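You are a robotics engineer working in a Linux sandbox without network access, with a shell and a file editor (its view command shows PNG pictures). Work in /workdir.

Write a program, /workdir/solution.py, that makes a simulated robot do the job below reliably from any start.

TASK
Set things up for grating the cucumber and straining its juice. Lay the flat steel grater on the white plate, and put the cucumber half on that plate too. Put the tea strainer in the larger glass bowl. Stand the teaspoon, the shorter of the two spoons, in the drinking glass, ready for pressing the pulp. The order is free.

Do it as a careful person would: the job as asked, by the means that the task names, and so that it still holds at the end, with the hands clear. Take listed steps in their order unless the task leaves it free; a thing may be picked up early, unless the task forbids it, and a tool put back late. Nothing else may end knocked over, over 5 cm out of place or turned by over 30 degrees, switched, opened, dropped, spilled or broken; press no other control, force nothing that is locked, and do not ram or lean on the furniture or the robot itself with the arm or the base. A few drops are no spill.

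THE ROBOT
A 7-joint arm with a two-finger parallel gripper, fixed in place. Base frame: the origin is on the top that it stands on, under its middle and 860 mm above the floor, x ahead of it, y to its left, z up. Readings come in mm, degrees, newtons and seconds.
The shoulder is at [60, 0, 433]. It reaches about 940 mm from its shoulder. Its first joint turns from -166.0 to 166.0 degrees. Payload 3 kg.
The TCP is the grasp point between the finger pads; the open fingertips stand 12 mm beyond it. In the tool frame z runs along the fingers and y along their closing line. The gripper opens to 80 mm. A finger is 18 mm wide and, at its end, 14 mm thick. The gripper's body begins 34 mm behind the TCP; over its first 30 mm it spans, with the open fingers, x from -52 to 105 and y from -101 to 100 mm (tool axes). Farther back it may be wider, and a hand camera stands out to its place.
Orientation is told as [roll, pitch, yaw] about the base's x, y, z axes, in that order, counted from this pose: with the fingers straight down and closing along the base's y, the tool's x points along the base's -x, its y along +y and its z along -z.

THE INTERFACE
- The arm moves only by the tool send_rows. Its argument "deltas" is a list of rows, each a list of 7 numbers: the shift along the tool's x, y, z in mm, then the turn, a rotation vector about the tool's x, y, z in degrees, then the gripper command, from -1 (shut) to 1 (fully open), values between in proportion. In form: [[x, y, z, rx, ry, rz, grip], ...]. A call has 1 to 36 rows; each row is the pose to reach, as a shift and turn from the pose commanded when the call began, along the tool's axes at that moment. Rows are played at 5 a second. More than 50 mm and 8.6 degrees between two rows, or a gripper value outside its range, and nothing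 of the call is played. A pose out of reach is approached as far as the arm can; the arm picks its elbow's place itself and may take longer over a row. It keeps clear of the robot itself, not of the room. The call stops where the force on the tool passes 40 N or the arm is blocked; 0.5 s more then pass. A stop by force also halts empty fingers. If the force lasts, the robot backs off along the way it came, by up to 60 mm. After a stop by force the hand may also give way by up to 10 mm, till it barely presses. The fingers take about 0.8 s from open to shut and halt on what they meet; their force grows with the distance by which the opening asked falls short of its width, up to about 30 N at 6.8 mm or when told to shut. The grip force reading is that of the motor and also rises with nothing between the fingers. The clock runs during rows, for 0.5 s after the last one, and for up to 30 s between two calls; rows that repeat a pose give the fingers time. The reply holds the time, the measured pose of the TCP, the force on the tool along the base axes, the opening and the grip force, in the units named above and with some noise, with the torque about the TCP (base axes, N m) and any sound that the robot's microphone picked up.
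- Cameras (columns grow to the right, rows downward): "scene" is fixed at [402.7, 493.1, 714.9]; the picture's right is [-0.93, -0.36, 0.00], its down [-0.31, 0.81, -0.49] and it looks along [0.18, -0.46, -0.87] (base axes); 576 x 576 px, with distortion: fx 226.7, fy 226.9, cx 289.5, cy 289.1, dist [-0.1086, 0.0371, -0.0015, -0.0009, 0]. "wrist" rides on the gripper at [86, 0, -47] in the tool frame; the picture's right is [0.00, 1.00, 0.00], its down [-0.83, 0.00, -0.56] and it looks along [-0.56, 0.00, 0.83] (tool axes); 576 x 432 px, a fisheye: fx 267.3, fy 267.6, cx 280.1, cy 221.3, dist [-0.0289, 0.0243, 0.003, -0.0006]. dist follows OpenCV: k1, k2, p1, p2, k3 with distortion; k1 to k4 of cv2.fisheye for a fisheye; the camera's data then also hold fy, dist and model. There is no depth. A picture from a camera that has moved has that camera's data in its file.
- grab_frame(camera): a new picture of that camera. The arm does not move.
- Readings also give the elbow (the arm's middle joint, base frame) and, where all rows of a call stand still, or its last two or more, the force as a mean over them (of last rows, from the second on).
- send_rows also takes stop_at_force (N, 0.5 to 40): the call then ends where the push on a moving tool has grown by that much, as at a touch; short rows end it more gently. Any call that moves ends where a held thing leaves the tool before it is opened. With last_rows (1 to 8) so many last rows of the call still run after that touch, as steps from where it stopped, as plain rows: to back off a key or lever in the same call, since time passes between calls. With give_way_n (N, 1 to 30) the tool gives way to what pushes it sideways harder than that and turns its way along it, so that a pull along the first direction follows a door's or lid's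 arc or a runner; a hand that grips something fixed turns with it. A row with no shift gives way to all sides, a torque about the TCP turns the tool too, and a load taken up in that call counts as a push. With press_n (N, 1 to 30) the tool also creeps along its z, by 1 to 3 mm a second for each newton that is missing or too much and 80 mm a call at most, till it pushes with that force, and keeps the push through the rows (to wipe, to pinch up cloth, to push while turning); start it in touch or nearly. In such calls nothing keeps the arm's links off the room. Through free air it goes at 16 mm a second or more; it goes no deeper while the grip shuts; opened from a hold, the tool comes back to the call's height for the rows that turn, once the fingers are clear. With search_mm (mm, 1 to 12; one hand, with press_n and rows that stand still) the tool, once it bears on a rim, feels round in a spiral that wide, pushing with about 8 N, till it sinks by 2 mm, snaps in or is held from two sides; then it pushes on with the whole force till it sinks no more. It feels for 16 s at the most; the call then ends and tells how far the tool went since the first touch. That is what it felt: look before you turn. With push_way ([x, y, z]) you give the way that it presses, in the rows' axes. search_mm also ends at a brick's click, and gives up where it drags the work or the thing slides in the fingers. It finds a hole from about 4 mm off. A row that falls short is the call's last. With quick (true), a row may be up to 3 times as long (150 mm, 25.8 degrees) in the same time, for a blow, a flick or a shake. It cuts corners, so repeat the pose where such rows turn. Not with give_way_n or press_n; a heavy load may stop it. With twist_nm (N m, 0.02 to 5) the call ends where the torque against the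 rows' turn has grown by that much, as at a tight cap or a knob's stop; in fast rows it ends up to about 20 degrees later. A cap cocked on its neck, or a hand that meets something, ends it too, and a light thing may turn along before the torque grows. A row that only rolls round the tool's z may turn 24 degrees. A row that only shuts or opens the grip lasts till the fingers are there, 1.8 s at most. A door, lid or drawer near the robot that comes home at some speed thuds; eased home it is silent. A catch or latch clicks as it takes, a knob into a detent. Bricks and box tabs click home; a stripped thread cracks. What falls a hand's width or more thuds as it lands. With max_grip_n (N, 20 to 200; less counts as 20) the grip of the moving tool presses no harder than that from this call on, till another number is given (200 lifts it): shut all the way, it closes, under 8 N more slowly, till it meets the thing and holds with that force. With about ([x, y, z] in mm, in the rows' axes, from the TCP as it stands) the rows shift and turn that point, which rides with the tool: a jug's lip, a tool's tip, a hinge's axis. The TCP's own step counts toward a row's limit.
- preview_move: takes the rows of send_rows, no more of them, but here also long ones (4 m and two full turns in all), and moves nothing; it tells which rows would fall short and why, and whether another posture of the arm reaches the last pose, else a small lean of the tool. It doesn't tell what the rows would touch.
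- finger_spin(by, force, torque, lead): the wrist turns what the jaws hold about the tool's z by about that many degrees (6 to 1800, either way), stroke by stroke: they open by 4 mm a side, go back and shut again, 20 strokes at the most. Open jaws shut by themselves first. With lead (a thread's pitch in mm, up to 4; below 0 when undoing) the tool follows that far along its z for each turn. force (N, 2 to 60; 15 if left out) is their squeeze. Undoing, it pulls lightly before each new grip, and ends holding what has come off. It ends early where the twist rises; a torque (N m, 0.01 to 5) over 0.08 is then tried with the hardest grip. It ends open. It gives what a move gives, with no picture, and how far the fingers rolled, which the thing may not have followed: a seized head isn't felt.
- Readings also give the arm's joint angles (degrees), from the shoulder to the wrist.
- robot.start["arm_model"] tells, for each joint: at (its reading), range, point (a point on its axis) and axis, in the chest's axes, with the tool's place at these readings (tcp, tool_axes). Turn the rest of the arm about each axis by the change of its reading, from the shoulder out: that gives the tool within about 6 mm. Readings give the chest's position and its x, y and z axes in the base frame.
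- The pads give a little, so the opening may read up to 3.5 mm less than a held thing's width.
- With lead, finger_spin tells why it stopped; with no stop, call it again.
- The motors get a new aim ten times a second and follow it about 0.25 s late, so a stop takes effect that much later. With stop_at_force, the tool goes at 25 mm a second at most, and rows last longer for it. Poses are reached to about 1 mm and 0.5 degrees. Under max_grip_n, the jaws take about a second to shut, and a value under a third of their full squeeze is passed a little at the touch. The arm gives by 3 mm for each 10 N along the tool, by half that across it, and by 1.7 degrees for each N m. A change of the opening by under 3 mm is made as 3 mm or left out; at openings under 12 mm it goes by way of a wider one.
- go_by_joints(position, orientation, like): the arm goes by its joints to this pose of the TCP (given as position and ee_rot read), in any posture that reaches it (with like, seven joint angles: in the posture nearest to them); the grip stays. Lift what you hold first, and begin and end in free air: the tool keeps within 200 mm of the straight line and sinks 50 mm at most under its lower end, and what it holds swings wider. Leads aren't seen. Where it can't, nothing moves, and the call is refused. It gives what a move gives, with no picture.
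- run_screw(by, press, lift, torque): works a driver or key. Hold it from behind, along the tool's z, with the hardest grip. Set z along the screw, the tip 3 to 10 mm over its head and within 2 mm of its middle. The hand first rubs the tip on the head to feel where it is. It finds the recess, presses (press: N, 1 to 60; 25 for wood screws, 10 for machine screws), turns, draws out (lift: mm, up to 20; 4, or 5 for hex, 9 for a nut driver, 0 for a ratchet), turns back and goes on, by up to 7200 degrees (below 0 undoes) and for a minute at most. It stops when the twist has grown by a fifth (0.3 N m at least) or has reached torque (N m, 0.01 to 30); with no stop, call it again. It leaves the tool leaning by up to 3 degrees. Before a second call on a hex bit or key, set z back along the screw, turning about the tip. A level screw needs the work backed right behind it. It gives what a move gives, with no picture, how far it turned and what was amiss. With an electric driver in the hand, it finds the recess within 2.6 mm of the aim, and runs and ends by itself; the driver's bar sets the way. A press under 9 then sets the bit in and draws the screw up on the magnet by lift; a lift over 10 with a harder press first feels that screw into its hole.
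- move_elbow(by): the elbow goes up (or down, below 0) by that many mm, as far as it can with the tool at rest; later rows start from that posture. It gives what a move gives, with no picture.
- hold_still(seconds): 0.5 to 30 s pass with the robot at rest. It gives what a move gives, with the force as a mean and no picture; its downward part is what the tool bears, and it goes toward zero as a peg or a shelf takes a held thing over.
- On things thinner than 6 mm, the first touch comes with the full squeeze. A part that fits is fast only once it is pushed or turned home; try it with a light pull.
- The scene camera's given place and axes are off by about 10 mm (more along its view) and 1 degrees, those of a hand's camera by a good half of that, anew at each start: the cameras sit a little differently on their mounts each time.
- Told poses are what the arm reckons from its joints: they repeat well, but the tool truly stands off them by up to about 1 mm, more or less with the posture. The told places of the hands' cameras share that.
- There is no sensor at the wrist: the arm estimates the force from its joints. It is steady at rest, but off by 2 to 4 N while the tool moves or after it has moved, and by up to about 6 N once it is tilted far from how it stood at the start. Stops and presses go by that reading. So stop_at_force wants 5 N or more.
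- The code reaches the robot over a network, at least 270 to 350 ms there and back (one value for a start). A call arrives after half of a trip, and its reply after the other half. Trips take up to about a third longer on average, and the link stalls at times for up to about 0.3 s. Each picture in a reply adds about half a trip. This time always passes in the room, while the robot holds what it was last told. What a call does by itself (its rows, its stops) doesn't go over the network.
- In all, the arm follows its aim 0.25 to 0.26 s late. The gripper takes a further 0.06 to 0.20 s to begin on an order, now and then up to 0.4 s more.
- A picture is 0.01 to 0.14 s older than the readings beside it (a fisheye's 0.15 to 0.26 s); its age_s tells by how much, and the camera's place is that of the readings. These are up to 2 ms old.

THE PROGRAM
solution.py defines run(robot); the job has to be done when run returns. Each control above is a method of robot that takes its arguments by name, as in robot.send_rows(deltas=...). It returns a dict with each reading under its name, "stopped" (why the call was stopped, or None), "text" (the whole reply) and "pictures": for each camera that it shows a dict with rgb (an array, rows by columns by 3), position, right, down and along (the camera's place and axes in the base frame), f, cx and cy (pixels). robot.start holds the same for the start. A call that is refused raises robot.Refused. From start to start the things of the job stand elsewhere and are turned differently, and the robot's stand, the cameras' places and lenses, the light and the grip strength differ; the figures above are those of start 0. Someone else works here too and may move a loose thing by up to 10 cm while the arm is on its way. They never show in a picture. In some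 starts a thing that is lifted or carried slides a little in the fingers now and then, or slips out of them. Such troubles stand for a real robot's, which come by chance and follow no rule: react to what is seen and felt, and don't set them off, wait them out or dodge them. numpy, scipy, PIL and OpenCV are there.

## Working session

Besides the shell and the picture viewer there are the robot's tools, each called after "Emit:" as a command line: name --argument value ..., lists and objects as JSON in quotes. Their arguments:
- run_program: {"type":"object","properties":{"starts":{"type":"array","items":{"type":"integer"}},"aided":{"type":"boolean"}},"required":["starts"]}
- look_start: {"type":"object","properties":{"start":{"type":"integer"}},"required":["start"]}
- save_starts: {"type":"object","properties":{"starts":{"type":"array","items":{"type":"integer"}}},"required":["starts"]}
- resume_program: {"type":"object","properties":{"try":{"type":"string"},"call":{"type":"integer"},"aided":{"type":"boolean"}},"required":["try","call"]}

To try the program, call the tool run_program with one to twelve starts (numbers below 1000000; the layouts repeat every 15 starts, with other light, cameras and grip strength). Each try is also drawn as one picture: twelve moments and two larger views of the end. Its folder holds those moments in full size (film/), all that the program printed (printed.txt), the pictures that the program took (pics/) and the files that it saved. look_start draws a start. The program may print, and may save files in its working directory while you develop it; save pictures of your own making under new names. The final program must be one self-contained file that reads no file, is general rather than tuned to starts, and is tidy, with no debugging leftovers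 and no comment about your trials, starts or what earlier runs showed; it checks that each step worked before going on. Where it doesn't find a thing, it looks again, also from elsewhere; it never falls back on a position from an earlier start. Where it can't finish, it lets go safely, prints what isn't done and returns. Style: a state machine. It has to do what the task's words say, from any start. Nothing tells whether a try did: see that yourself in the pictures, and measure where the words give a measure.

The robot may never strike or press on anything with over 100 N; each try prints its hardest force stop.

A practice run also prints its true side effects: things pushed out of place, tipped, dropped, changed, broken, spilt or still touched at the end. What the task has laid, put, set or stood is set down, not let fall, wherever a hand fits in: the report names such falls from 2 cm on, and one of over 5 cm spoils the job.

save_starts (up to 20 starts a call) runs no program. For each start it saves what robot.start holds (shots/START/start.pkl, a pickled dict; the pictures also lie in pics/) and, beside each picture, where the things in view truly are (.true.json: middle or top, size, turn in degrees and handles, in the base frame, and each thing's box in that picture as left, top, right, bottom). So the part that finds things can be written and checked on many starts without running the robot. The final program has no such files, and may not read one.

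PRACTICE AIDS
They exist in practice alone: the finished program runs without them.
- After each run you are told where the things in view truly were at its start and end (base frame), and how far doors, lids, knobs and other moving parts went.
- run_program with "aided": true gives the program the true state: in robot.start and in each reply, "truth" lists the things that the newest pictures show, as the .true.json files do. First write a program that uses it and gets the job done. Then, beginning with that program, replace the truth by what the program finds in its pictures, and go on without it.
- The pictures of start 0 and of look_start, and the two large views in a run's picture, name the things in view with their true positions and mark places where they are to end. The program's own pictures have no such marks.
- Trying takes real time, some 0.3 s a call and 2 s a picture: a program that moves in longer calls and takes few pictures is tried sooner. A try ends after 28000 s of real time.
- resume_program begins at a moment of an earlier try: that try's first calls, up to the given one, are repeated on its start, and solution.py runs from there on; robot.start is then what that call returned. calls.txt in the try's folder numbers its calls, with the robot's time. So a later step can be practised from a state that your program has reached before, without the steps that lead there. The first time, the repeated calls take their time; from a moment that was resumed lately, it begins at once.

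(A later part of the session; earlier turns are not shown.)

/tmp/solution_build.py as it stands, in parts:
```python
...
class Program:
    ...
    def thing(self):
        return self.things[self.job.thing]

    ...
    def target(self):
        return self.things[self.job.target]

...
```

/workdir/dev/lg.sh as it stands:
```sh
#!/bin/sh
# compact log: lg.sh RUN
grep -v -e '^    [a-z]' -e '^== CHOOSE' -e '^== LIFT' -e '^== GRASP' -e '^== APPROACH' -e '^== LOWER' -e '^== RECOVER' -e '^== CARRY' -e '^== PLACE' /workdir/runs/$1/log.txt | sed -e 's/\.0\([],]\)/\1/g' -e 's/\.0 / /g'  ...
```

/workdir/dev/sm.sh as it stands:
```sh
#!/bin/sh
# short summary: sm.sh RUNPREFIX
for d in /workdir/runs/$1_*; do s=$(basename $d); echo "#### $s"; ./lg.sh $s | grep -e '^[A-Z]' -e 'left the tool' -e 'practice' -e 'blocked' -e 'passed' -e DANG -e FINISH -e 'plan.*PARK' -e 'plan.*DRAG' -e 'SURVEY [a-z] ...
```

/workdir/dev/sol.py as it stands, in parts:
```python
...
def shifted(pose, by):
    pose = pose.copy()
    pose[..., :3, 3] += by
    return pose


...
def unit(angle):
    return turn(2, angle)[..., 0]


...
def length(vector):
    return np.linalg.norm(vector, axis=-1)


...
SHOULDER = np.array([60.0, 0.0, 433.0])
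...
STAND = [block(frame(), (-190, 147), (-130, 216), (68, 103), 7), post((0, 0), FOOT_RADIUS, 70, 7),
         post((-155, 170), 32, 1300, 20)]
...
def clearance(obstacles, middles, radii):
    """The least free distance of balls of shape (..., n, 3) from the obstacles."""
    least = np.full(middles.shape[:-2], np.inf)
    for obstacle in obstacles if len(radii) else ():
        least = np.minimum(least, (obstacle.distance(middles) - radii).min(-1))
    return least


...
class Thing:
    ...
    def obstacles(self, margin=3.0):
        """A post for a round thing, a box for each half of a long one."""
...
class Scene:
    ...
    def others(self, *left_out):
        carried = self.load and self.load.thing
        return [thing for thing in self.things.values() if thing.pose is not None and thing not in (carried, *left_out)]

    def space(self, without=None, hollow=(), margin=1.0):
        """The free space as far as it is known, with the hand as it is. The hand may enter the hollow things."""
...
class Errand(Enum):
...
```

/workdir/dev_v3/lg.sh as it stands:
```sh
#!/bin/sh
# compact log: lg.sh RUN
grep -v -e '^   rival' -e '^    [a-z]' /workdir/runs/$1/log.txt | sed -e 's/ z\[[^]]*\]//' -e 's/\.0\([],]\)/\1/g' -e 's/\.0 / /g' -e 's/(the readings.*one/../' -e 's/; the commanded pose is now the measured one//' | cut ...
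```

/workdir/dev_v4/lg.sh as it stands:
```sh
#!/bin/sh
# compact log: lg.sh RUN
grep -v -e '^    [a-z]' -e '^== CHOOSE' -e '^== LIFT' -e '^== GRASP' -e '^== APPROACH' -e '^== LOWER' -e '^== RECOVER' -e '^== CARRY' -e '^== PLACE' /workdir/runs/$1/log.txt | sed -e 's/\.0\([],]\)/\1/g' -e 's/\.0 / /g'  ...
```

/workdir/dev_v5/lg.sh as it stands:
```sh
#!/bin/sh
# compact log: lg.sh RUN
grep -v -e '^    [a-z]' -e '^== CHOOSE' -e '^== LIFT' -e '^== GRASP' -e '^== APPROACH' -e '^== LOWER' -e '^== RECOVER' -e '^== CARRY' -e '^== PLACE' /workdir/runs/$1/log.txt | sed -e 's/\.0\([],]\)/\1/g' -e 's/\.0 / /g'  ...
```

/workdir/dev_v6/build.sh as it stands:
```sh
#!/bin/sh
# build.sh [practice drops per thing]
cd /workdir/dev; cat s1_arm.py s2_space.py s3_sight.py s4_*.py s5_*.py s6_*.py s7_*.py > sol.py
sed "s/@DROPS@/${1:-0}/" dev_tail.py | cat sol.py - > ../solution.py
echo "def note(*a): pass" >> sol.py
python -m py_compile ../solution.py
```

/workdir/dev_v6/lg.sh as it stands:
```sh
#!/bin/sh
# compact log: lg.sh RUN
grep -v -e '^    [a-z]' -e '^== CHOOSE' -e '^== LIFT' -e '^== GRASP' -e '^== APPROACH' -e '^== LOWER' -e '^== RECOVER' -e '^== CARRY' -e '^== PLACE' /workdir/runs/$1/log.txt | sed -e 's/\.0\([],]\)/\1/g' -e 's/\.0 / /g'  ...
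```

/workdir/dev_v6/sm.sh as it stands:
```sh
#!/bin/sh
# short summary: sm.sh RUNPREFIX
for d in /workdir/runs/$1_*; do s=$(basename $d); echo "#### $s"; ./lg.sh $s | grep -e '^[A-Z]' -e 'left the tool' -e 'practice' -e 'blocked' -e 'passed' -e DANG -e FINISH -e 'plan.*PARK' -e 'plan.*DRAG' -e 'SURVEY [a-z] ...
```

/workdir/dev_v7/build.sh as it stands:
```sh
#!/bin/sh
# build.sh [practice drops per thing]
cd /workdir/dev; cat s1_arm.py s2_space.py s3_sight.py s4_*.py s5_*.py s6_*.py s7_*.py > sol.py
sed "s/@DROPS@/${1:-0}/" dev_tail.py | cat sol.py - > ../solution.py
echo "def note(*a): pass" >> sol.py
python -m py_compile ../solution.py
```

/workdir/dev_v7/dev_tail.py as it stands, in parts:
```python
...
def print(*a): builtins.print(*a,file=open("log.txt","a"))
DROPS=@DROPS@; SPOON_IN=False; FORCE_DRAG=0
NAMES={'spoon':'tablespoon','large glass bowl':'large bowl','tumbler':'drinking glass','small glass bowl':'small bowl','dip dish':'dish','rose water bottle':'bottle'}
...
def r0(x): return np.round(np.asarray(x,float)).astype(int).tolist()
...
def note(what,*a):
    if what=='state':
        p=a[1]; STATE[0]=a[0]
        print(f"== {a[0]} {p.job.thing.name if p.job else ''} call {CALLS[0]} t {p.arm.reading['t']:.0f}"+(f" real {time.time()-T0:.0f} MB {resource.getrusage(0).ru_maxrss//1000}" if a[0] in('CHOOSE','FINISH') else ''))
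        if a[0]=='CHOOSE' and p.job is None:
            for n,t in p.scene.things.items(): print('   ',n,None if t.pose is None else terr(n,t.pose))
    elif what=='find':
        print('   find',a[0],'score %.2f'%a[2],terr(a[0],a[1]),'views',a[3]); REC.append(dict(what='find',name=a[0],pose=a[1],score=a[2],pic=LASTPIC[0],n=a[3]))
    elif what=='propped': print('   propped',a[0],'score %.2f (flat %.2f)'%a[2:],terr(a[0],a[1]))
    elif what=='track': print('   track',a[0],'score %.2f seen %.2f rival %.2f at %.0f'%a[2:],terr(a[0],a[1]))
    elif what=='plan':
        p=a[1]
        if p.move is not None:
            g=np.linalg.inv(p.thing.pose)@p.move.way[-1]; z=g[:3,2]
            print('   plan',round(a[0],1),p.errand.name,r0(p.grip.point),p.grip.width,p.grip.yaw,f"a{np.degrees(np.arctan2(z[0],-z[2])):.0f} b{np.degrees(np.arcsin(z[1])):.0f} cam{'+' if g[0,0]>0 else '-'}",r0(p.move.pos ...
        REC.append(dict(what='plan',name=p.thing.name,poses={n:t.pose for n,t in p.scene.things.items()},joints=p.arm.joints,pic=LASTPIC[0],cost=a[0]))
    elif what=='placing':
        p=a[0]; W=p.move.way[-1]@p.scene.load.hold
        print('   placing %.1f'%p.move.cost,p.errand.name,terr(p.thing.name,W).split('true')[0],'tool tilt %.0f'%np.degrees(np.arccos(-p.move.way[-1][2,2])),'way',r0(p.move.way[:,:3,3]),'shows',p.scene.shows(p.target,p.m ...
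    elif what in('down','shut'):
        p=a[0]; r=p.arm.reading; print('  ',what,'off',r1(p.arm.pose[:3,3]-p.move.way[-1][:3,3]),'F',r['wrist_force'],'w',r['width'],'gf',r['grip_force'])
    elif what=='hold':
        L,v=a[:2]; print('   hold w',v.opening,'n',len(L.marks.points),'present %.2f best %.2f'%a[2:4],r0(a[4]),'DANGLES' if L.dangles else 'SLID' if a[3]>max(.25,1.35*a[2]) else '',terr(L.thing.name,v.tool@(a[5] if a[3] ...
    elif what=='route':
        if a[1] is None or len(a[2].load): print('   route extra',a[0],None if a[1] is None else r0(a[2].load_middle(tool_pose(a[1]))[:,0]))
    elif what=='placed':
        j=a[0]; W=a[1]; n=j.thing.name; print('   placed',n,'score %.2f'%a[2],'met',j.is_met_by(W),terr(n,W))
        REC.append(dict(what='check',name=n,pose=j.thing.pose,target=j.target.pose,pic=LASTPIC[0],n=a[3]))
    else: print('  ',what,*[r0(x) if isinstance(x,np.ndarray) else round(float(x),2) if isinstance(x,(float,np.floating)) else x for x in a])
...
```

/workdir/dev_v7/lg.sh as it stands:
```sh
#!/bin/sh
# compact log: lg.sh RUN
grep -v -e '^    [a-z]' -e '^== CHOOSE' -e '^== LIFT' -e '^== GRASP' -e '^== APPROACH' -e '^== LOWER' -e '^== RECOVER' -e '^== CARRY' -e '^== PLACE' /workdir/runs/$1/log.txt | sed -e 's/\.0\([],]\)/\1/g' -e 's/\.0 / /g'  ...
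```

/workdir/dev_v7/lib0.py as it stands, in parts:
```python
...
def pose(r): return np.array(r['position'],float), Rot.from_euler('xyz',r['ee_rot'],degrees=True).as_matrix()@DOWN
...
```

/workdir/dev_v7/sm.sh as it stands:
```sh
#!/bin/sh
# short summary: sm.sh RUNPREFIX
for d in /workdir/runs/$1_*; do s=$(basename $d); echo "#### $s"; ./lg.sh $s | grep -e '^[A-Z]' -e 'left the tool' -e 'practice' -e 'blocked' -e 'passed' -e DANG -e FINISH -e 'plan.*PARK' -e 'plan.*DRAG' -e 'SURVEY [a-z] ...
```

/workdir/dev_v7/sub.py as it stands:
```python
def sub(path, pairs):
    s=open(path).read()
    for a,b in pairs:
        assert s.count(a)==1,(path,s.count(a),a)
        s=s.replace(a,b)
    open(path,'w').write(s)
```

```bash
cd /workdir/dev && python - <<'E'
from sub import sub
sub('dev_tail.py',[("SPOON_IN=False; FORCE_DRAG=0","SPOON_IN=False; FORCE_DRAG=0; FAKE_MOVE=1; FAKED=set()"),
("""        p=a[1]; STATE[0]=a[0]
""","""        p=a[1]; STATE[0]=a[0]
        if FAKE_MOVE and a[0]=='LIFT' and p.errand is Errand.DELIVER and p.thing not in FAKED:
            FAKED.add(p.thing); rng=np.random.default_rng(CALLS[0])
            for _ in range(50):
                W=shifted(p.target.pose,rng.uniform(40,95)*unit(rng.uniform(0,360))); c=W[:3,3]; R=p.target.wall[-1][0]
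                if clearance([x for o in p.scene.others(p.target) if not(o.placed) for x in o.obstacles()]+STAND+p.scene.space().zones,c[None]+(0,0,15),np.array([R]))>0 and length(c[:2]-SHOULDER[:2])<830: break
            else: W=p.target.pose
            print('FAKE MOVE',p.target.name,r0(W[:3,3]-p.target.pose[:3,3]))
            for j in p.jobs:
                if j.target is p.target and j.thing.placed: j.thing.pose=shifted(j.thing.pose,W[:3,3]-p.target.pose[:3,3])
            p.target.pose=W
""")])
E
./build.sh 0
```

```text
(no output)
```

Emit:
run_program --starts '[56,57,58,60,61]' --aided true

```text
start 56: the program ran to its end; ended at 710 s after 353 calls; force stops 1, the hardest at 40 N; side effects: none; picture: runs/032_start56/film.png
truly, at the start (base frame, mm): grater middle [842.0, -41.0, 2.0], turned -99.0 degrees; plate middle [520.0, 169.0, 11.0], turned -2.0 degrees; cucumber half middle [462.0, -24.0, 19.0], turned 30.0 degrees; tea strainer middle [264.0, -41.0, 24.0], turned 131.0 degrees; large glass bowl middle [191.0, 505.0, 35.0], turned -99.0 degrees; teaspoon middle [772.0, 156.0, 7.0], turned 70.0 degrees; tumbler middle [673.0, 400.0, 46.0], turned -17.0 degrees
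truly, at the end (base frame, mm): grater middle [545.0, 212.0, 18.0], turned 121.0 degrees; plate middle [520.0, 168.0, 11.0], turned -2.0 degrees; cucumber half middle [542.0, 126.0, 25.0], turned -150.0 degrees; tea strainer middle [159.0, 477.0, 58.0], turned 40.0 degrees; large glass bowl middle [191.0, 505.0, 35.0], turned -99.0 degrees; teaspoon middle [685.0, 406.0, 67.0], turned -144.0 degrees; tumbler middle [673.0, 400.0, 46.0], turned -17.0 degrees; lid middle [450.0, 517.0, 144.0], turned 8.0 degrees; face cloth middle [-34.0, 452.0, 3.0], its own corners [[-155.0, 315.0, 4.0], [94.0, 328.0, 3.0], [83.0, 580.0, 4.0], [-166.0, 567.0, 4.0]], 100% lying open; rose water bottle middle [450.0, 517.0, 74.0], turned 8.0 degrees; small glass bowl middle [250.0, 157.0, 24.0], turned 0.0 degrees; lid middle [570.0, 522.0, 86.0], turned -6.0 degrees; gram flour jar middle [570.0, 522.0, 45.0], turned -6.0 degrees; oats jar middle [155.0, 568.0, 617.0], turned 58.0 degrees; green clay jar middle [232.0, 591.0, 617.0], turned -15.0 degrees
truly, parts that move: kitchen scale tare button slides from 0 (shut) to 2 (open) mm: -0 at the start, -0 to -0 on the way, -0 at the end; kettle switch turns from 0 (shut) to 14 (open) degrees: 0 at the start, 0 to 0 on the way, 0 at the end; kettle lid turns from 0 (shut) to 82 (open) degrees: -0 at the start, -0 to -0 on the way, -0 at the end

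start 57: the program ran to its end; ended at 749 s after 349 calls; force stops 0; side effects: none; picture: runs/032_start57/film.png
truly, at the start (base frame, mm): grater middle [667.0, -131.0, 2.0], turned -131.0 degrees; plate middle [476.0, 208.0, 11.0], turned 13.0 degrees; cucumber half middle [429.0, -136.0, 19.0], turned 160.0 degrees; tea strainer middle [215.0, -26.0, 24.0], turned 68.0 degrees; large glass bowl middle [271.0, 445.0, 35.0], turned -10.0 degrees; teaspoon middle [850.0, -52.0, 7.0], turned -95.0 degrees; tumbler middle [846.0, 368.0, 46.0], turned -34.0 degrees
truly, at the end (base frame, mm): grater middle [473.0, 163.0, 18.0], turned -31.0 degrees; plate middle [476.0, 208.0, 11.0], turned 13.0 degrees; cucumber half middle [461.0, 254.0, 26.0], turned 12.0 degrees; tea strainer middle [234.0, 429.0, 57.0], turned 20.0 degrees; large glass bowl middle [270.0, 444.0, 35.0], turned -9.0 degrees; teaspoon middle [849.0, 380.0, 67.0], turned -95.0 degrees; tumbler middle [846.0, 368.0, 46.0], turned -34.0 degrees; lid middle [424.0, 500.0, 144.0], turned 8.0 degrees; rose water bottle middle [424.0, 500.0, 74.0], turned 8.0 degrees; small glass bowl middle [224.0, 140.0, 24.0], turned 0.0 degrees; lid middle [544.0, 505.0, 86.0], turned -6.0 degrees; gram flour jar middle [544.0, 505.0, 45.0], turned -6.0 degrees; face cloth middle [-84.0, 402.0, 3.0], its own corners [[-205.0, 265.0, 4.0], [44.0, 278.0, 3.0], [33.0, 530.0, 4.0], [-216.0, 517.0, 4.0]], 100% lying open; lid middle [659.0, 515.0, 86.0], turned -6.0 degrees
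truly, parts that move: kitchen scale tare button slides from 0 (shut) to 2 (open) mm: -0 at the start, -0 to -0 on the way, -0 at the end

start 58: the program ran to its end; ended at 552 s after 251 calls; force stops 0; side effects: none; picture: runs/032_start58/film.png
truly, at the start (base frame, mm): grater middle [786.0, -73.0, 2.0], turned -98.0 degrees; plate middle [557.0, 124.0, 11.0], turned -90.0 degrees; cucumber half middle [393.0, -74.0, 19.0], turned 100.0 degrees; tea strainer middle [328.0, 81.0, 24.0], turned -178.0 degrees; large glass bowl middle [263.0, 600.0, 35.0], turned 123.0 degrees; teaspoon middle [768.0, 159.0, 7.0], turned -22.0 degrees; tumbler middle [625.0, 430.0, 46.0], turned 36.0 degrees; lid middle [450.0, 576.0, 144.0], turned 8.0 degrees; small glass bowl middle [250.0, 216.0, 24.0], turned 0.0 degrees; lid middle [570.0, 581.0, 86.0], turned -6.0 degrees; rose water bottle middle [450.0, 576.0, 74.0], turned 8.0 degrees
truly, at the end (base frame, mm): grater middle [564.0, 75.0, 18.0], turned -16.0 degrees; plate middle [557.0, 124.0, 11.0], turned -90.0 degrees; cucumber half middle [504.0, 135.0, 25.0], turned 71.0 degrees; tea strainer middle [286.0, 567.0, 57.0], turned 129.0 degrees; large glass bowl middle [264.0, 598.0, 35.0], turned 120.0 degrees; tumbler middle [625.0, 430.0, 46.0], turned 36.0 degrees; lid middle [450.0, 576.0, 144.0], turned 8.0 degrees; rose water bottle middle [450.0, 576.0, 74.0], turned 8.0 degrees; lid middle [570.0, 581.0, 86.0], turned -6.0 degrees; face cloth middle [-34.0, 502.0, 3.0], its own corners [[-155.0, 365.0, 4.0], [94.0, 378.0, 3.0], [83.0, 630.0, 4.0], [-166.0, 617.0, 4.0]], 100% lying open; gram flour jar middle [570.0, 581.0, 45.0], turned -6.0 degrees; small glass bowl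 middle [250.0, 216.0, 24.0], turned 0.0 degrees; green clay jar middle [232.0, 641.0, 617.0], turned -15.0 degrees; coffee jar middle [342.0, 594.0, 617.0], turned 27.0 degrees
truly, parts that move: kitchen scale tare button slides from 0 (shut) to 2 (open) mm: -0 at the start, -0 to -0 on the way, -0 at the end; kettle switch turns from 0 (shut) to 14 (open) degrees: 0 at the start, 0 to 0 on the way, 0 at the end

start 60: the program ran to its end; ended at 606 s after 295 calls; force stops 0; side effects: none; picture: runs/032_start60/film.png
truly, at the start (base frame, mm): grater middle [730.0, 50.0, 2.0], turned -9.0 degrees; plate middle [462.0, 289.0, 11.0], turned -168.0 degrees; cucumber half middle [565.0, -62.0, 19.0], turned -127.0 degrees; tea strainer middle [421.0, 100.0, 24.0], turned -177.0 degrees; large glass bowl middle [203.0, 461.0, 35.0], turned -5.0 degrees; teaspoon middle [823.0, 24.0, 7.0], turned -89.0 degrees; tumbler middle [780.0, 324.0, 46.0], turned -42.0 degrees; lid middle [450.0, 562.0, 144.0], turned 8.0 degrees; lid middle [570.0, 567.0, 86.0], turned -6.0 degrees; rose water bottle middle [450.0, 562.0, 74.0], turned 8.0 degrees; small glass bowl middle [250.0, 202.0, 24.0], turned 0.0 degrees; gram flour jar middle [570.0, 567.0, 45.0], turned -6.0 degrees; lid middle [685.0, 577.0, 86.0], turned -6.0 degrees; oil dropper bottle middle [500.0, 606.0, 610.0], turned -4.0 degrees; oil dropper bottle middle [440.0, 606.0, 610.0], turned -10.0 degrees; coffee jar middle [342.0, 594.0, 617.0], turned 27.0 degrees
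truly, at the end (base frame, mm): grater middle [508.0, 275.0, 18.0], turned 46.0 degrees; plate middle [462.0, 289.0, 11.0], turned -168.0 degrees; cucumber half middle [408.0, 281.0, 25.0], turned -90.0 degrees; tea strainer middle [187.0, 423.0, 58.0], turned 70.0 degrees; large glass bowl middle [203.0, 461.0, 35.0], turned -5.0 degrees; teaspoon middle [781.0, 337.0, 67.0], turned -90.0 degrees; tumbler middle [780.0, 324.0, 46.0], turned -42.0 degrees; lid middle [450.0, 562.0, 144.0], turned 8.0 degrees; face cloth middle [-34.0, 502.0, 3.0], its own corners [[-155.0, 365.0, 4.0], [94.0, 378.0, 3.0], [83.0, 630.0, 4.0], [-166.0, 617.0, 4.0]], 100% lying open; small glass bowl middle [250.0, 202.0, 24.0], turned 0.0 degrees; rose water bottle middle [450.0, 562.0, 74.0], turned 8.0 degrees; lid middle [570.0, 567.0, 86.0], turned -6.0 degrees; gram flour jar middle [570.0, 567.0, 45.0], turned -6.0 degrees
truly, parts that move: kitchen scale tare button slides from 0 (shut) to 2 (open) mm: -0 at the start, -0 to -0 on the way, -0 at the end; kettle switch turns from 0 (shut) to 14 (open) degrees: 0 at the start, 0 to 0 on the way, 0 at the end

start 61: the program ran to its end; ended at 1272 s after 498 calls; force stops 0; side effects: none; picture: runs/032_start61/film.png
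truly, at the start (base frame, mm): grater middle [863.0, 36.0, 2.0], turned 73.0 degrees; plate middle [419.0, 326.0, 11.0], turned 91.0 degrees; cucumber half middle [501.0, 125.0, 19.0], turned -79.0 degrees; tea strainer middle [412.0, -62.0, 24.0], turned 1.0 degrees; large glass bowl middle [193.0, 463.0, 35.0], turned -98.0 degrees; teaspoon middle [734.0, 236.0, 7.0], turned 108.0 degrees; tumbler middle [616.0, 393.0, 46.0], turned -129.0 degrees
truly, at the end (base frame, mm): grater middle [458.0, 356.0, 18.0], turned 149.0 degrees; plate middle [419.0, 326.0, 11.0], turned 91.0 degrees; cucumber half middle [463.0, 268.0, 26.0], turned 33.0 degrees; tea strainer middle [150.0, 459.0, 57.0], turned 70.0 degrees; large glass bowl middle [162.0, 497.0, 35.0], turned -95.0 degrees; teaspoon middle [605.0, 400.0, 67.0], turned -28.0 degrees; tumbler middle [616.0, 393.0, 46.0], turned -129.0 degrees; lid middle [400.0, 626.0, 144.0], turned 8.0 degrees; small glass bowl middle [200.0, 266.0, 24.0], turned 0.0 degrees; face cloth middle [-84.0, 502.0, 3.0], its own corners [[-205.0, 365.0, 4.0], [44.0, 378.0, 3.0], [33.0, 630.0, 4.0], [-216.0, 617.0, 4.0]], 100% lying open; rose water bottle middle [400.0, 626.0, 74.0], turned 8.0 degrees; lid middle [520.0, 631.0, 86.0], turned -6.0 degrees; gram flour jar middle [520.0, 631.0, 45.0], turned -6.0 degrees; oats jar middle [105.0, 618.0, 617.0], turned 58.0 degrees; green clay jar middle [182.0, 641.0, 617.0], turned -15.0 degrees
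truly, parts that move: kitchen scale tare button slides from 0 (shut) to 2 (open) mm: -0 at the start, -0 to -0 on the way, -0 at the end; kettle switch turns from 0 (shut) to 14 (open) degrees: 0 at the start, 0 to 0 on the way, 0 at the end
```

```bash
cd /workdir/dev; ./sm.sh 032 | cut -c1-90; ./lg.sh 032_start56 | grep -B14 -A12 'passed\|40 N\|force on' | cut -c1-160 | head -60
```

```text
#### 032_start56
FAKE MOVE plate [79,8,0]
LOWER: the plate does not show where it was
FAKE MOVE plate [91,24,0]
LOWER: the plate does not show where it was
 plan inf DRAG [0,0,0] 0 0 a-0 b0 cam+ [16,19,-1,150,2,11,-62] ([20,0,50],[70,-26,0])
 !! send_rows call 167 stopped in row 11: force passed its limit at 40 N (the [476,110,59]
FAKE MOVE large bowl [-14,66,0]
LOWER: the large bowl does not show where it was
LOWER: the large bowl does not show where it was
DESCEND: the teaspoon does not show where it was
FAKE MOVE drinking glass [-45,-19,0]
LOWER: the drinking glass does not show where it was
The teaspoon has slid in the fingers.
== FINISH tea strainer call 353 t 710 real 772 MB 298
#### 032_start57
FAKE MOVE plate [71,-3,0]
LOWER: the plate does not show where it was
FAKE MOVE plate [75,-4,0]
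LOWER: the plate does not show where it was
 plan 5.6 PARK [44,0,36] 70 -50 a-31 b31 cam- [7,17,4,159,-9,47,1] 
FAKE MOVE large bowl [-3,-48,0]
LOWER: the large bowl does not show where it was
LOWER: the large bowl does not show where it was
 plan 4.2 PARK [-17,0,8] 7 0 a-0 b8 cam+ [-3,68,1,63,-2,42,-86] 
FAKE MOVE drinking glass [-89,-33,0]
LOWER: the drinking glass does not show where it was
== FINISH tea strainer call 349 t 748 real 827 MB 297
#### 032_start58
FAKE MOVE plate [-46,73,0]
LOWER: the plate does not show where it was
FAKE MOVE plate [-6,-67,0]
LOWER: the plate does not show where it was
FAKE MOVE large bowl [39,14,0]
FAKE MOVE drinking glass [-48,-28,0]
LOWER: the drinking glass does not show where it was
== FINISH tea strainer call 251 t 551 real 600 MB 287
#### 032_start60
FAKE MOVE plate [-76,15,0]
LOWER: the plate does not show where it was
 !! go_by_joints call 67 the held thing left the tool [547,392,85] w 10.2
The grater has slid in the fingers.
FAKE MOVE plate [43,20,0]
LOWER: the plate does not show where it was
FAKE MOVE large bowl [-60,-47,0]
LOWER: the large bowl does not show where it was
LOWER: the large bowl does not show where it was
FAKE MOVE drinking glass [-10,-75,0]
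LOWER: the drinking glass does not show where it was
The teaspoon has slid in the fingers.
== FINISH tea strainer call 295 t 606 real 645 MB 301
#### 032_start61
FAKE MOVE plate [-52,-6,0]
 !! go_by_joints call 61 the held thing left the tool [730,-47,80] w 15.4
DESCEND: the grater does not show where it was
 !! go_by_joints call 119 the held thing left the tool [409,130,89] w 6.4
FAKE MOVE plate [-20,45,0]
LOWER: the plate does not show where it was
FAKE MOVE large bowl [48,-46,0]
LOWER: the large bowl does not show where it was
SIGHT: the large bowl was not found
The tea strainer has slid in the fingers.
LOWER: the large bowl does not show where it was
 hold w 2.1 n 49 present 0.00 best 0.21 [0,-2,32] DANGLES [70,391,148] y-80 t33 true [69,3
The tea strainer has slid in the fingers.
The tea strainer has turned in the fingers.
LOWER: the large bowl does not show where it was
FAKE MOVE drinking glass [16,-51,0]
 !! go_by_joints call 436 the held thing left the tool [745,155,138] w 0.0
The teaspoon has slid in the fingers.
The teaspoon has slid in the fingers.
== FINISH tea strainer call 498 t 1272 real 1360 MB 314
 propped grater score 0.46 (flat 0.46) [543,212,18] y-149 t6 true [545,212,18] y-149 t5 err 2 pic 53
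 find grater score 0.46 [543,212,18] y-149 t6 true [545,212,18] y-149 t5 err 1.8 pic 53 views 3
== LOCATE cucumber half call 148 t 312
 find plate score 0.82 [517,171,0] true [520,169,11] err 2.9 pic 55 views 2
 placed cucumber half score 0.14 met True [465,131,30] y-34 t0 true [454,117,26] y-42 t103 err 17.7 pic 55
 propped cucumber half score 0.96 (flat 0.93) [452,117,28] y-42 t0 true [454,117,26] y-42 t103 err 1.8 pic 58
 find cucumber half score 0.93 [452,118,19] y-42 t0 true [454,117,26] y-42 t103 err 2.3 pic 58 views 3
 plan inf DRAG [0,0,0] 0 0 a-0 b0 cam+ [16,19,-1,150,2,11,-62] ([20,0,50],[70,-26,0])
 track cucumber half score 0.94 seen 0.93 rival 0.94 at 5 [452,123,19] y-42 t0 true [454,117,26] y-42 t103 err 6.7 pic 59
== DESCEND cucumber half call 161 t 362
 track cucumber half score 0.72 seen 0.93 rival 0.76 at 8 [453,129,19] y-33 t0 true [454,117,26] y-42 t103 err 11.7 pic 60
 !! send_rows call 166 stopped in row 4: force changed by as much as was aske [467,110,60] w 0.0
 down off [0.2,0.2,9.5] F [0.3,-1.3,0.7] w 0 gf 16.8
== DRAG cucumber half call 166 t 373
 !! send_rows call 167 stopped in row 11: force passed its limit at 40 N (the [476,110,59] w 0.2
 down off [9.2,-0.5,9] F [1.5,-1.3,2] w 0.2 gf 0.2
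== LOCATE cucumber half call 168 t 378
 find plate score 0.77 [518,172,0] true [520,169,11] err 3.1 pic 62 views 2
 placed cucumber half score 0.93 met False [453,117,27] y-41 t0 true [455,116,26] y-42 t103 err 1.9 pic 62
 propped cucumber half score 0.99 (flat 0.79) [455,116,28] y-44 t0 true [455,116,26] y-42 t103 err 0.4 pic 65
 find cucumber half score 0.99 [455,116,28] y-44 t0 true [455,116,26] y-42 t103 err 0.4 pic 65 views 3
 plan 3.9 DELIVER [8,0,27] 38 0 a-0 b-4 cam+ [24,22,-7,148,3,14,-121] 
 track cucumber half score 0.91 seen 0.99 rival 0.91 at 3 [452,117,28] y-43 t0 true [455,116,26] y-42 t103 err 3.5 pic 66
== DESCEND cucumber half call 181 t 400
 track cucumber half score 0.81 seen 0.99 rival 0.81 at 2 [453,115,28] y-40 t0 true [455,116,26] y-42 t103 err 1.9 pic 67
 down off [-0,-0.2,0.3] F [0.5,-0.6,0.4] w 53.8 gf 0.1
 shut off [0.2,-0.1,0.4] F [0.2,-0.6,0.4] w 37.8 gf 16.0
```

```bash
cd /workdir/dev && ./lg.sh 032_start56 | sed -n '/LOCATE cucumber/,/call 148/p' | grep -v -e '^ route' -e 'propped' | cut -c1-165 | tail -22; echo; ./lg.sh 032_start61 | sed -n '/FAKE MOVE large/,/LOCATE teaspoon/p' | grep -v -e '^ route' -e 'propped' | cut -c1-150 | head -75
```

```text
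 placing 0.7 DELIVER [684,404,72] y-150 t61  tool tilt 32 way [[614,328,222],[614,328,207],[699,413,207],[699,413,113]] shows True
 hold w 7 n 37 present 0.53 best 0.58 [6,0,-6]  [600,319,181] y-150 t61 true [602,320,184] y-146 t59 err 2.6 pic 111
 down off [0.2,-0.1,0.7] F [1.6,0.2,0.6] w 7 gf 27.3
 (truth: teaspoon [687,405,76] -> [685,406,67] tilt 54 tcp [699,413,114] )
== CHECK teaspoon call 336 t 684
 find drinking glass score 0.81 [672,401,0] true [673,400,46] err 1.6 pic 114 views 2
 placed teaspoon score 0.96 met True [685,407,67] y-146 t52 true [685,406,67] y-144 t54 err 0.6 pic 114
== REVIEW teaspoon call 343 t 694
== CHECK grater call 343 t 694
 find plate score 0.90 [517,169,0] true [520,168,11] err 3.1 pic 116 views 2
 placed grater score 0.66 met True [542,210,18] y-149 t6 true [545,212,18] y-149 t5 err 3.2 pic 116
 placed cucumber half score 0.89 met True [541,126,29] y-146 t0 true [542,126,25] y-150 t108 err 0.7 pic 116
== REVIEW grater call 348 t 702
== CHECK tea strainer call 348 t 702
 find large bowl score 0.38 [190,505,0] true [191,505,35] err 0.8 pic 118 views 2
 placed tea strainer score 0.73 met True [159,478,60] y39 t36 true [159,477,58] y40 t34 err 0.8 pic 118
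== REVIEW tea strainer call 353 t 710
== FINISH tea strainer call 353 t 710 real 772 MB 298
Done: lay the grater on the plate
Done: put the cucumber half on the plate
Done: put the tea strainer in the larger bowl
Done: stand the teaspoon in the glass

FAKE MOVE large bowl [48,-46,0]
 hold w 17 n 34 present 0.83 best 0.86 [2,0,-4]  [411,-61,98] y1 t0 true [412,-62,98] y2 t1 err 1.2 pic 90
 placing 1.1 DELIVER [209,392,57] y40 t33  tool tilt 33 way [[272,265,153],[272,265,133],[202,386,133],[202,386,60]] shows True
 hold w 17 n 34 present 0.69 best 0.69 [0,0,0]  [279,271,149] y40 t33 true [281,270,149] y41 t33 err 2.2 pic 91
 track large bowl score 0.02 seen 0.58 rival 0.24 at 61 [243,422,0] true [193,463,35] err 64.6 pic 91
LOWER: the large bowl does not show where it was
== SIGHT tea strainer call 249 t 618
 hold w 17 n 34 present 0.67 best 0.72 [2,0,-2]  [69,397,87] y119 t32 true [70,398,86] y118 t34 err 1.6 pic 92
 find large bowl score 0.29 [319,328,0] true [193,463,35] err 184.7 pic 92 views 1
 hold w 17 n 34 present 0.75 best 0.85 [2,0,4]  [82,350,87] y-89 t32 true [83,350,85] y-87 t37 err 0.8 pic 93
 find large bowl score 0.35 [307,353,0] true [193,463,35] err 158.7 pic 93 views 1
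SIGHT: the large bowl was not found
== SIGHT tea strainer call 257 t 642
 hold w 17 n 34 present 0.72 best 0.77 [0,0,6]  [270,539,171] y15 t12 true [273,539,168] y16 t17 err 2.8 pic 94
 find large bowl score 0.34 [192,463,0] true [193,463,35] err 1.1 pic 94 views 1
 hold w 17 n 34 present 0.66 best 0.78 [2,0,6]  [33,395,88] y-89 t32 true [35,394,84] y-86 t40 err 2.3 pic 95
 find large bowl score 0.24 [290,373,0] true [193,463,35] err 132.4 pic 95 views 1
 hold w 16.6 n 34 present 0.51 best 0.66 [0,0,16]  [271,540,171] y15 t12 true [273,540,166] y16 t23 err 2.1 pic 96
 find large bowl score 0.33 [367,373,0] true [193,463,35] err 195.7 pic 96 views 1
 placing 0.9 DELIVER [209,392,57] y40 t33  tool tilt 33 way [[272,265,153],[272,265,133],[202,386,133],[202,386,60]] shows True
 hold w 16.6 n 34 present 0.59 best 0.73 [0,2,8]  [279,272,150] y40 t33 true [280,271,144] y40 t45 err 1.1 pic 97
 (truth: large bowl [193,463,35] -> [173,486,35] tilt 0 tcp [272,266,153] )
 (truth: large bowl [173,486,35] -> [163,496,35] tilt 0 tcp [202,387,135] )
 !! send_rows call 281 stopped in row 4: force changed by as much as was aske [203,386,70] w 16.6
 down off [0.2,0.7,10] F [1.2,3.1,2.1] w 16.6 gf 43.9
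 (truth: tea strainer [210,392,62] -> [174,362,24] tilt 3 tcp [203,387,70] )
== CHECK tea strainer call 284 t 713
 find large bowl score 0.32 [163,499,0] true [163,497,35] err 1.7 pic 100 views 2
 find large bowl score 0.41 [162,499,0] true [163,497,35] err 2 pic 102 views 2
 placed tea strainer score 0.11 met True [177,469,54] y131 t30 true [174,362,24] y40 t3 err 107.1 pic 102
== LOCATE tea strainer call 294 t 733
 find large bowl score 0.37 [162,499,0] true [163,497,35] err 1.9 pic 104 views 2
 placed tea strainer score 0.06 met True [176,466,48] y147 t169 true [174,362,24] y40 t3 err 103.7 pic 104
 find tea strainer score 0.49 [175,363,24] y40 t0 true [174,362,24] y40 t3 err 1.8 pic 107 views 3
 find tea strainer score 0.60 [175,363,24] y40 t0 true [174,362,24] y40 t3 err 1.7 pic 110 views 3
 plan 9.6 DELIVER [-10,0,22] 17 0 a26 b-12 cam+ [79,21,-1,150,-101,25,-46] 
 track tea strainer score 0.73 seen 0.60 rival 0.74 at 2 [175,364,24] y40 t0 true [174,362,24] y40 t3 err 2.1 pic 111
== DESCEND tea strainer call 317 t 819
 track tea strainer score 0.72 seen 0.60 rival 0.72 at 0 [175,364,24] y41 t0 true [174,362,24] y40 t3 err 1.8 pic 112
 down off [-0.2,0.2,0.4] F [3.9,-0.3,2.7] w 36.5 gf 0.1
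 shut off [-0.2,0.2,0.2] F [4.1,-0.2,2.7] w 16.6 gf 43.9
 hold w 16.5 n 49 present 0.40 best 0.44 [2,-2,-4]  [154,358,109] y40 t0 true [153,357,108] y44 t3 err 1.2 pic 114
 placing 1.3 DELIVER [124,485,57] y20 t33  tool tilt 14 way [[214,383,152],[214,383,134],[115,482,134],[115,482,60]] shows True
 hold w 16.3 n 49 present 0.36 best 0.55 [0,0,-4] SLID [223,386,147] y19 t37 true [222,386,149] y26 t34 err 1.4 pic 115
The tea strainer has slid in the fingers.
 placing 1 DELIVER [124,485,57] y20 t33  tool tilt 12 way [[214,383,152],[214,383,134],[115,482,134],[115,482,61]] shows True
 hold w 16.3 n 49 present 0.52 best 0.52 [0,0,-4]  [223,386,147] y20 t33 true [222,385,149] y26 t30 err 1.5 pic 116
 track large bowl score 0.13 seen 0.37 rival 0.13 at 1 [163,499,0] true [162,497,35] err 2.8 pic 116
 track large bowl score 0.09 seen 0.37 rival 0.17 at 37 [161,499,0] true [162,497,35] err 2.1 pic 117
LOWER: the large bowl does not show where it was
== SIGHT tea strainer call 336 t 855
 hold w 16.3 n 49 present 0.22 best 0.29 [2,2,-4] SLID [85,427,177] y3 t19 true [80,428,177] y10 t14 err 4.9 pic 118
 find large bowl score 0.23 [142,384,0] true [162,497,35] err 115 pic 118 views 1
 hold w 16.3 n 49 present 0.49 best 0.48 [2,0,-6]  [-17,344,90] y-52 t30 true [-19,348,92] y-49 t38 err 4.4 pic 119
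 find large bowl score 0.22 [249,316,0] true [162,497,35] err 201.1 pic 119 views 1
 hold w 16 n 49 present 0.30 best 0.34 [4,4,-4]  [295,160,90] y172 t5 true [299,157,92] y179 t7 err 5.2 pic 120
 find large bowl score 0.21 [155,388,0] true [162,497,35] err 108.9 pic 120 views 1
 placing 1.5 DELIVER [155,539,57] y-80 t33  tool tilt 12 way [[68,403,154],[68,403,136],[153,550,136],[153,550,63]] shows True
 hold w 2.1 n 49 present 0.00 best 0.21 [0,-2,32] DANGLES [70,391,148] y-80 t33 true [69,396,142] y-62 t83 err 4.6 pic 121
The tea strainer has slid in the fingers.
The tea strainer has turned in the fingers.
 placing 4.3 PARK [600,155,24] y-60 t0  tool tilt 31 way [[594,167,173],[594,167,23]] shows False
 !! send_rows call 362 stopped in row 16: force changed by as much as was ask [594,167,41] w 2.1
 down off [0.3,0.4,17.6] F [3.4,-0.4,0.6] w 2.1 gf 44.3
 (truth: tea strainer [599,155,34] -> [605,158,27] tilt 41 tcp [594,167,41] )
 (truth: tea strainer [605,158,27] -> [614,173,24] tilt 3 tcp [594,166,41] )
== LOCATE tea strainer call 365 t 971
 find large bowl score 0.54 [162,499,0] true [162,497,35] err 1.7 pic 124 views 2
 placed tea strainer score 0.10 met True [125,490,56] y20 t36 true [614,173,24] y-29 t3 err 582.9 pic 124
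 find tea strainer score 0.81 [615,174,24] y-28 t0 true [614,173,24] y-29 t3 err 1.1 pic 127 views 3
 plan 1.2 DELIVER [-10,0,22] 17 0 a0 b-0 cam- [19,38,0,119,1,23,46] 
 track tea strainer score 0.77 seen 0.81 rival 0.77 at 1 [615,173,24] y-29 t0 true [614,173,24] y-29 t3 err 1.2 pic 128
== DESCEND tea strainer call 379 t 1019
 track tea strainer score 0.50 seen 0.81 rival 0.50 at 1 [615,173,24] y-28 t0 true [614,173,24] y-29 t3 err 1.5 pic 129
 down off [-0.2,-0.1,-0] F [2.7,-1.6,1.8] w 35.5 gf 0.0
```

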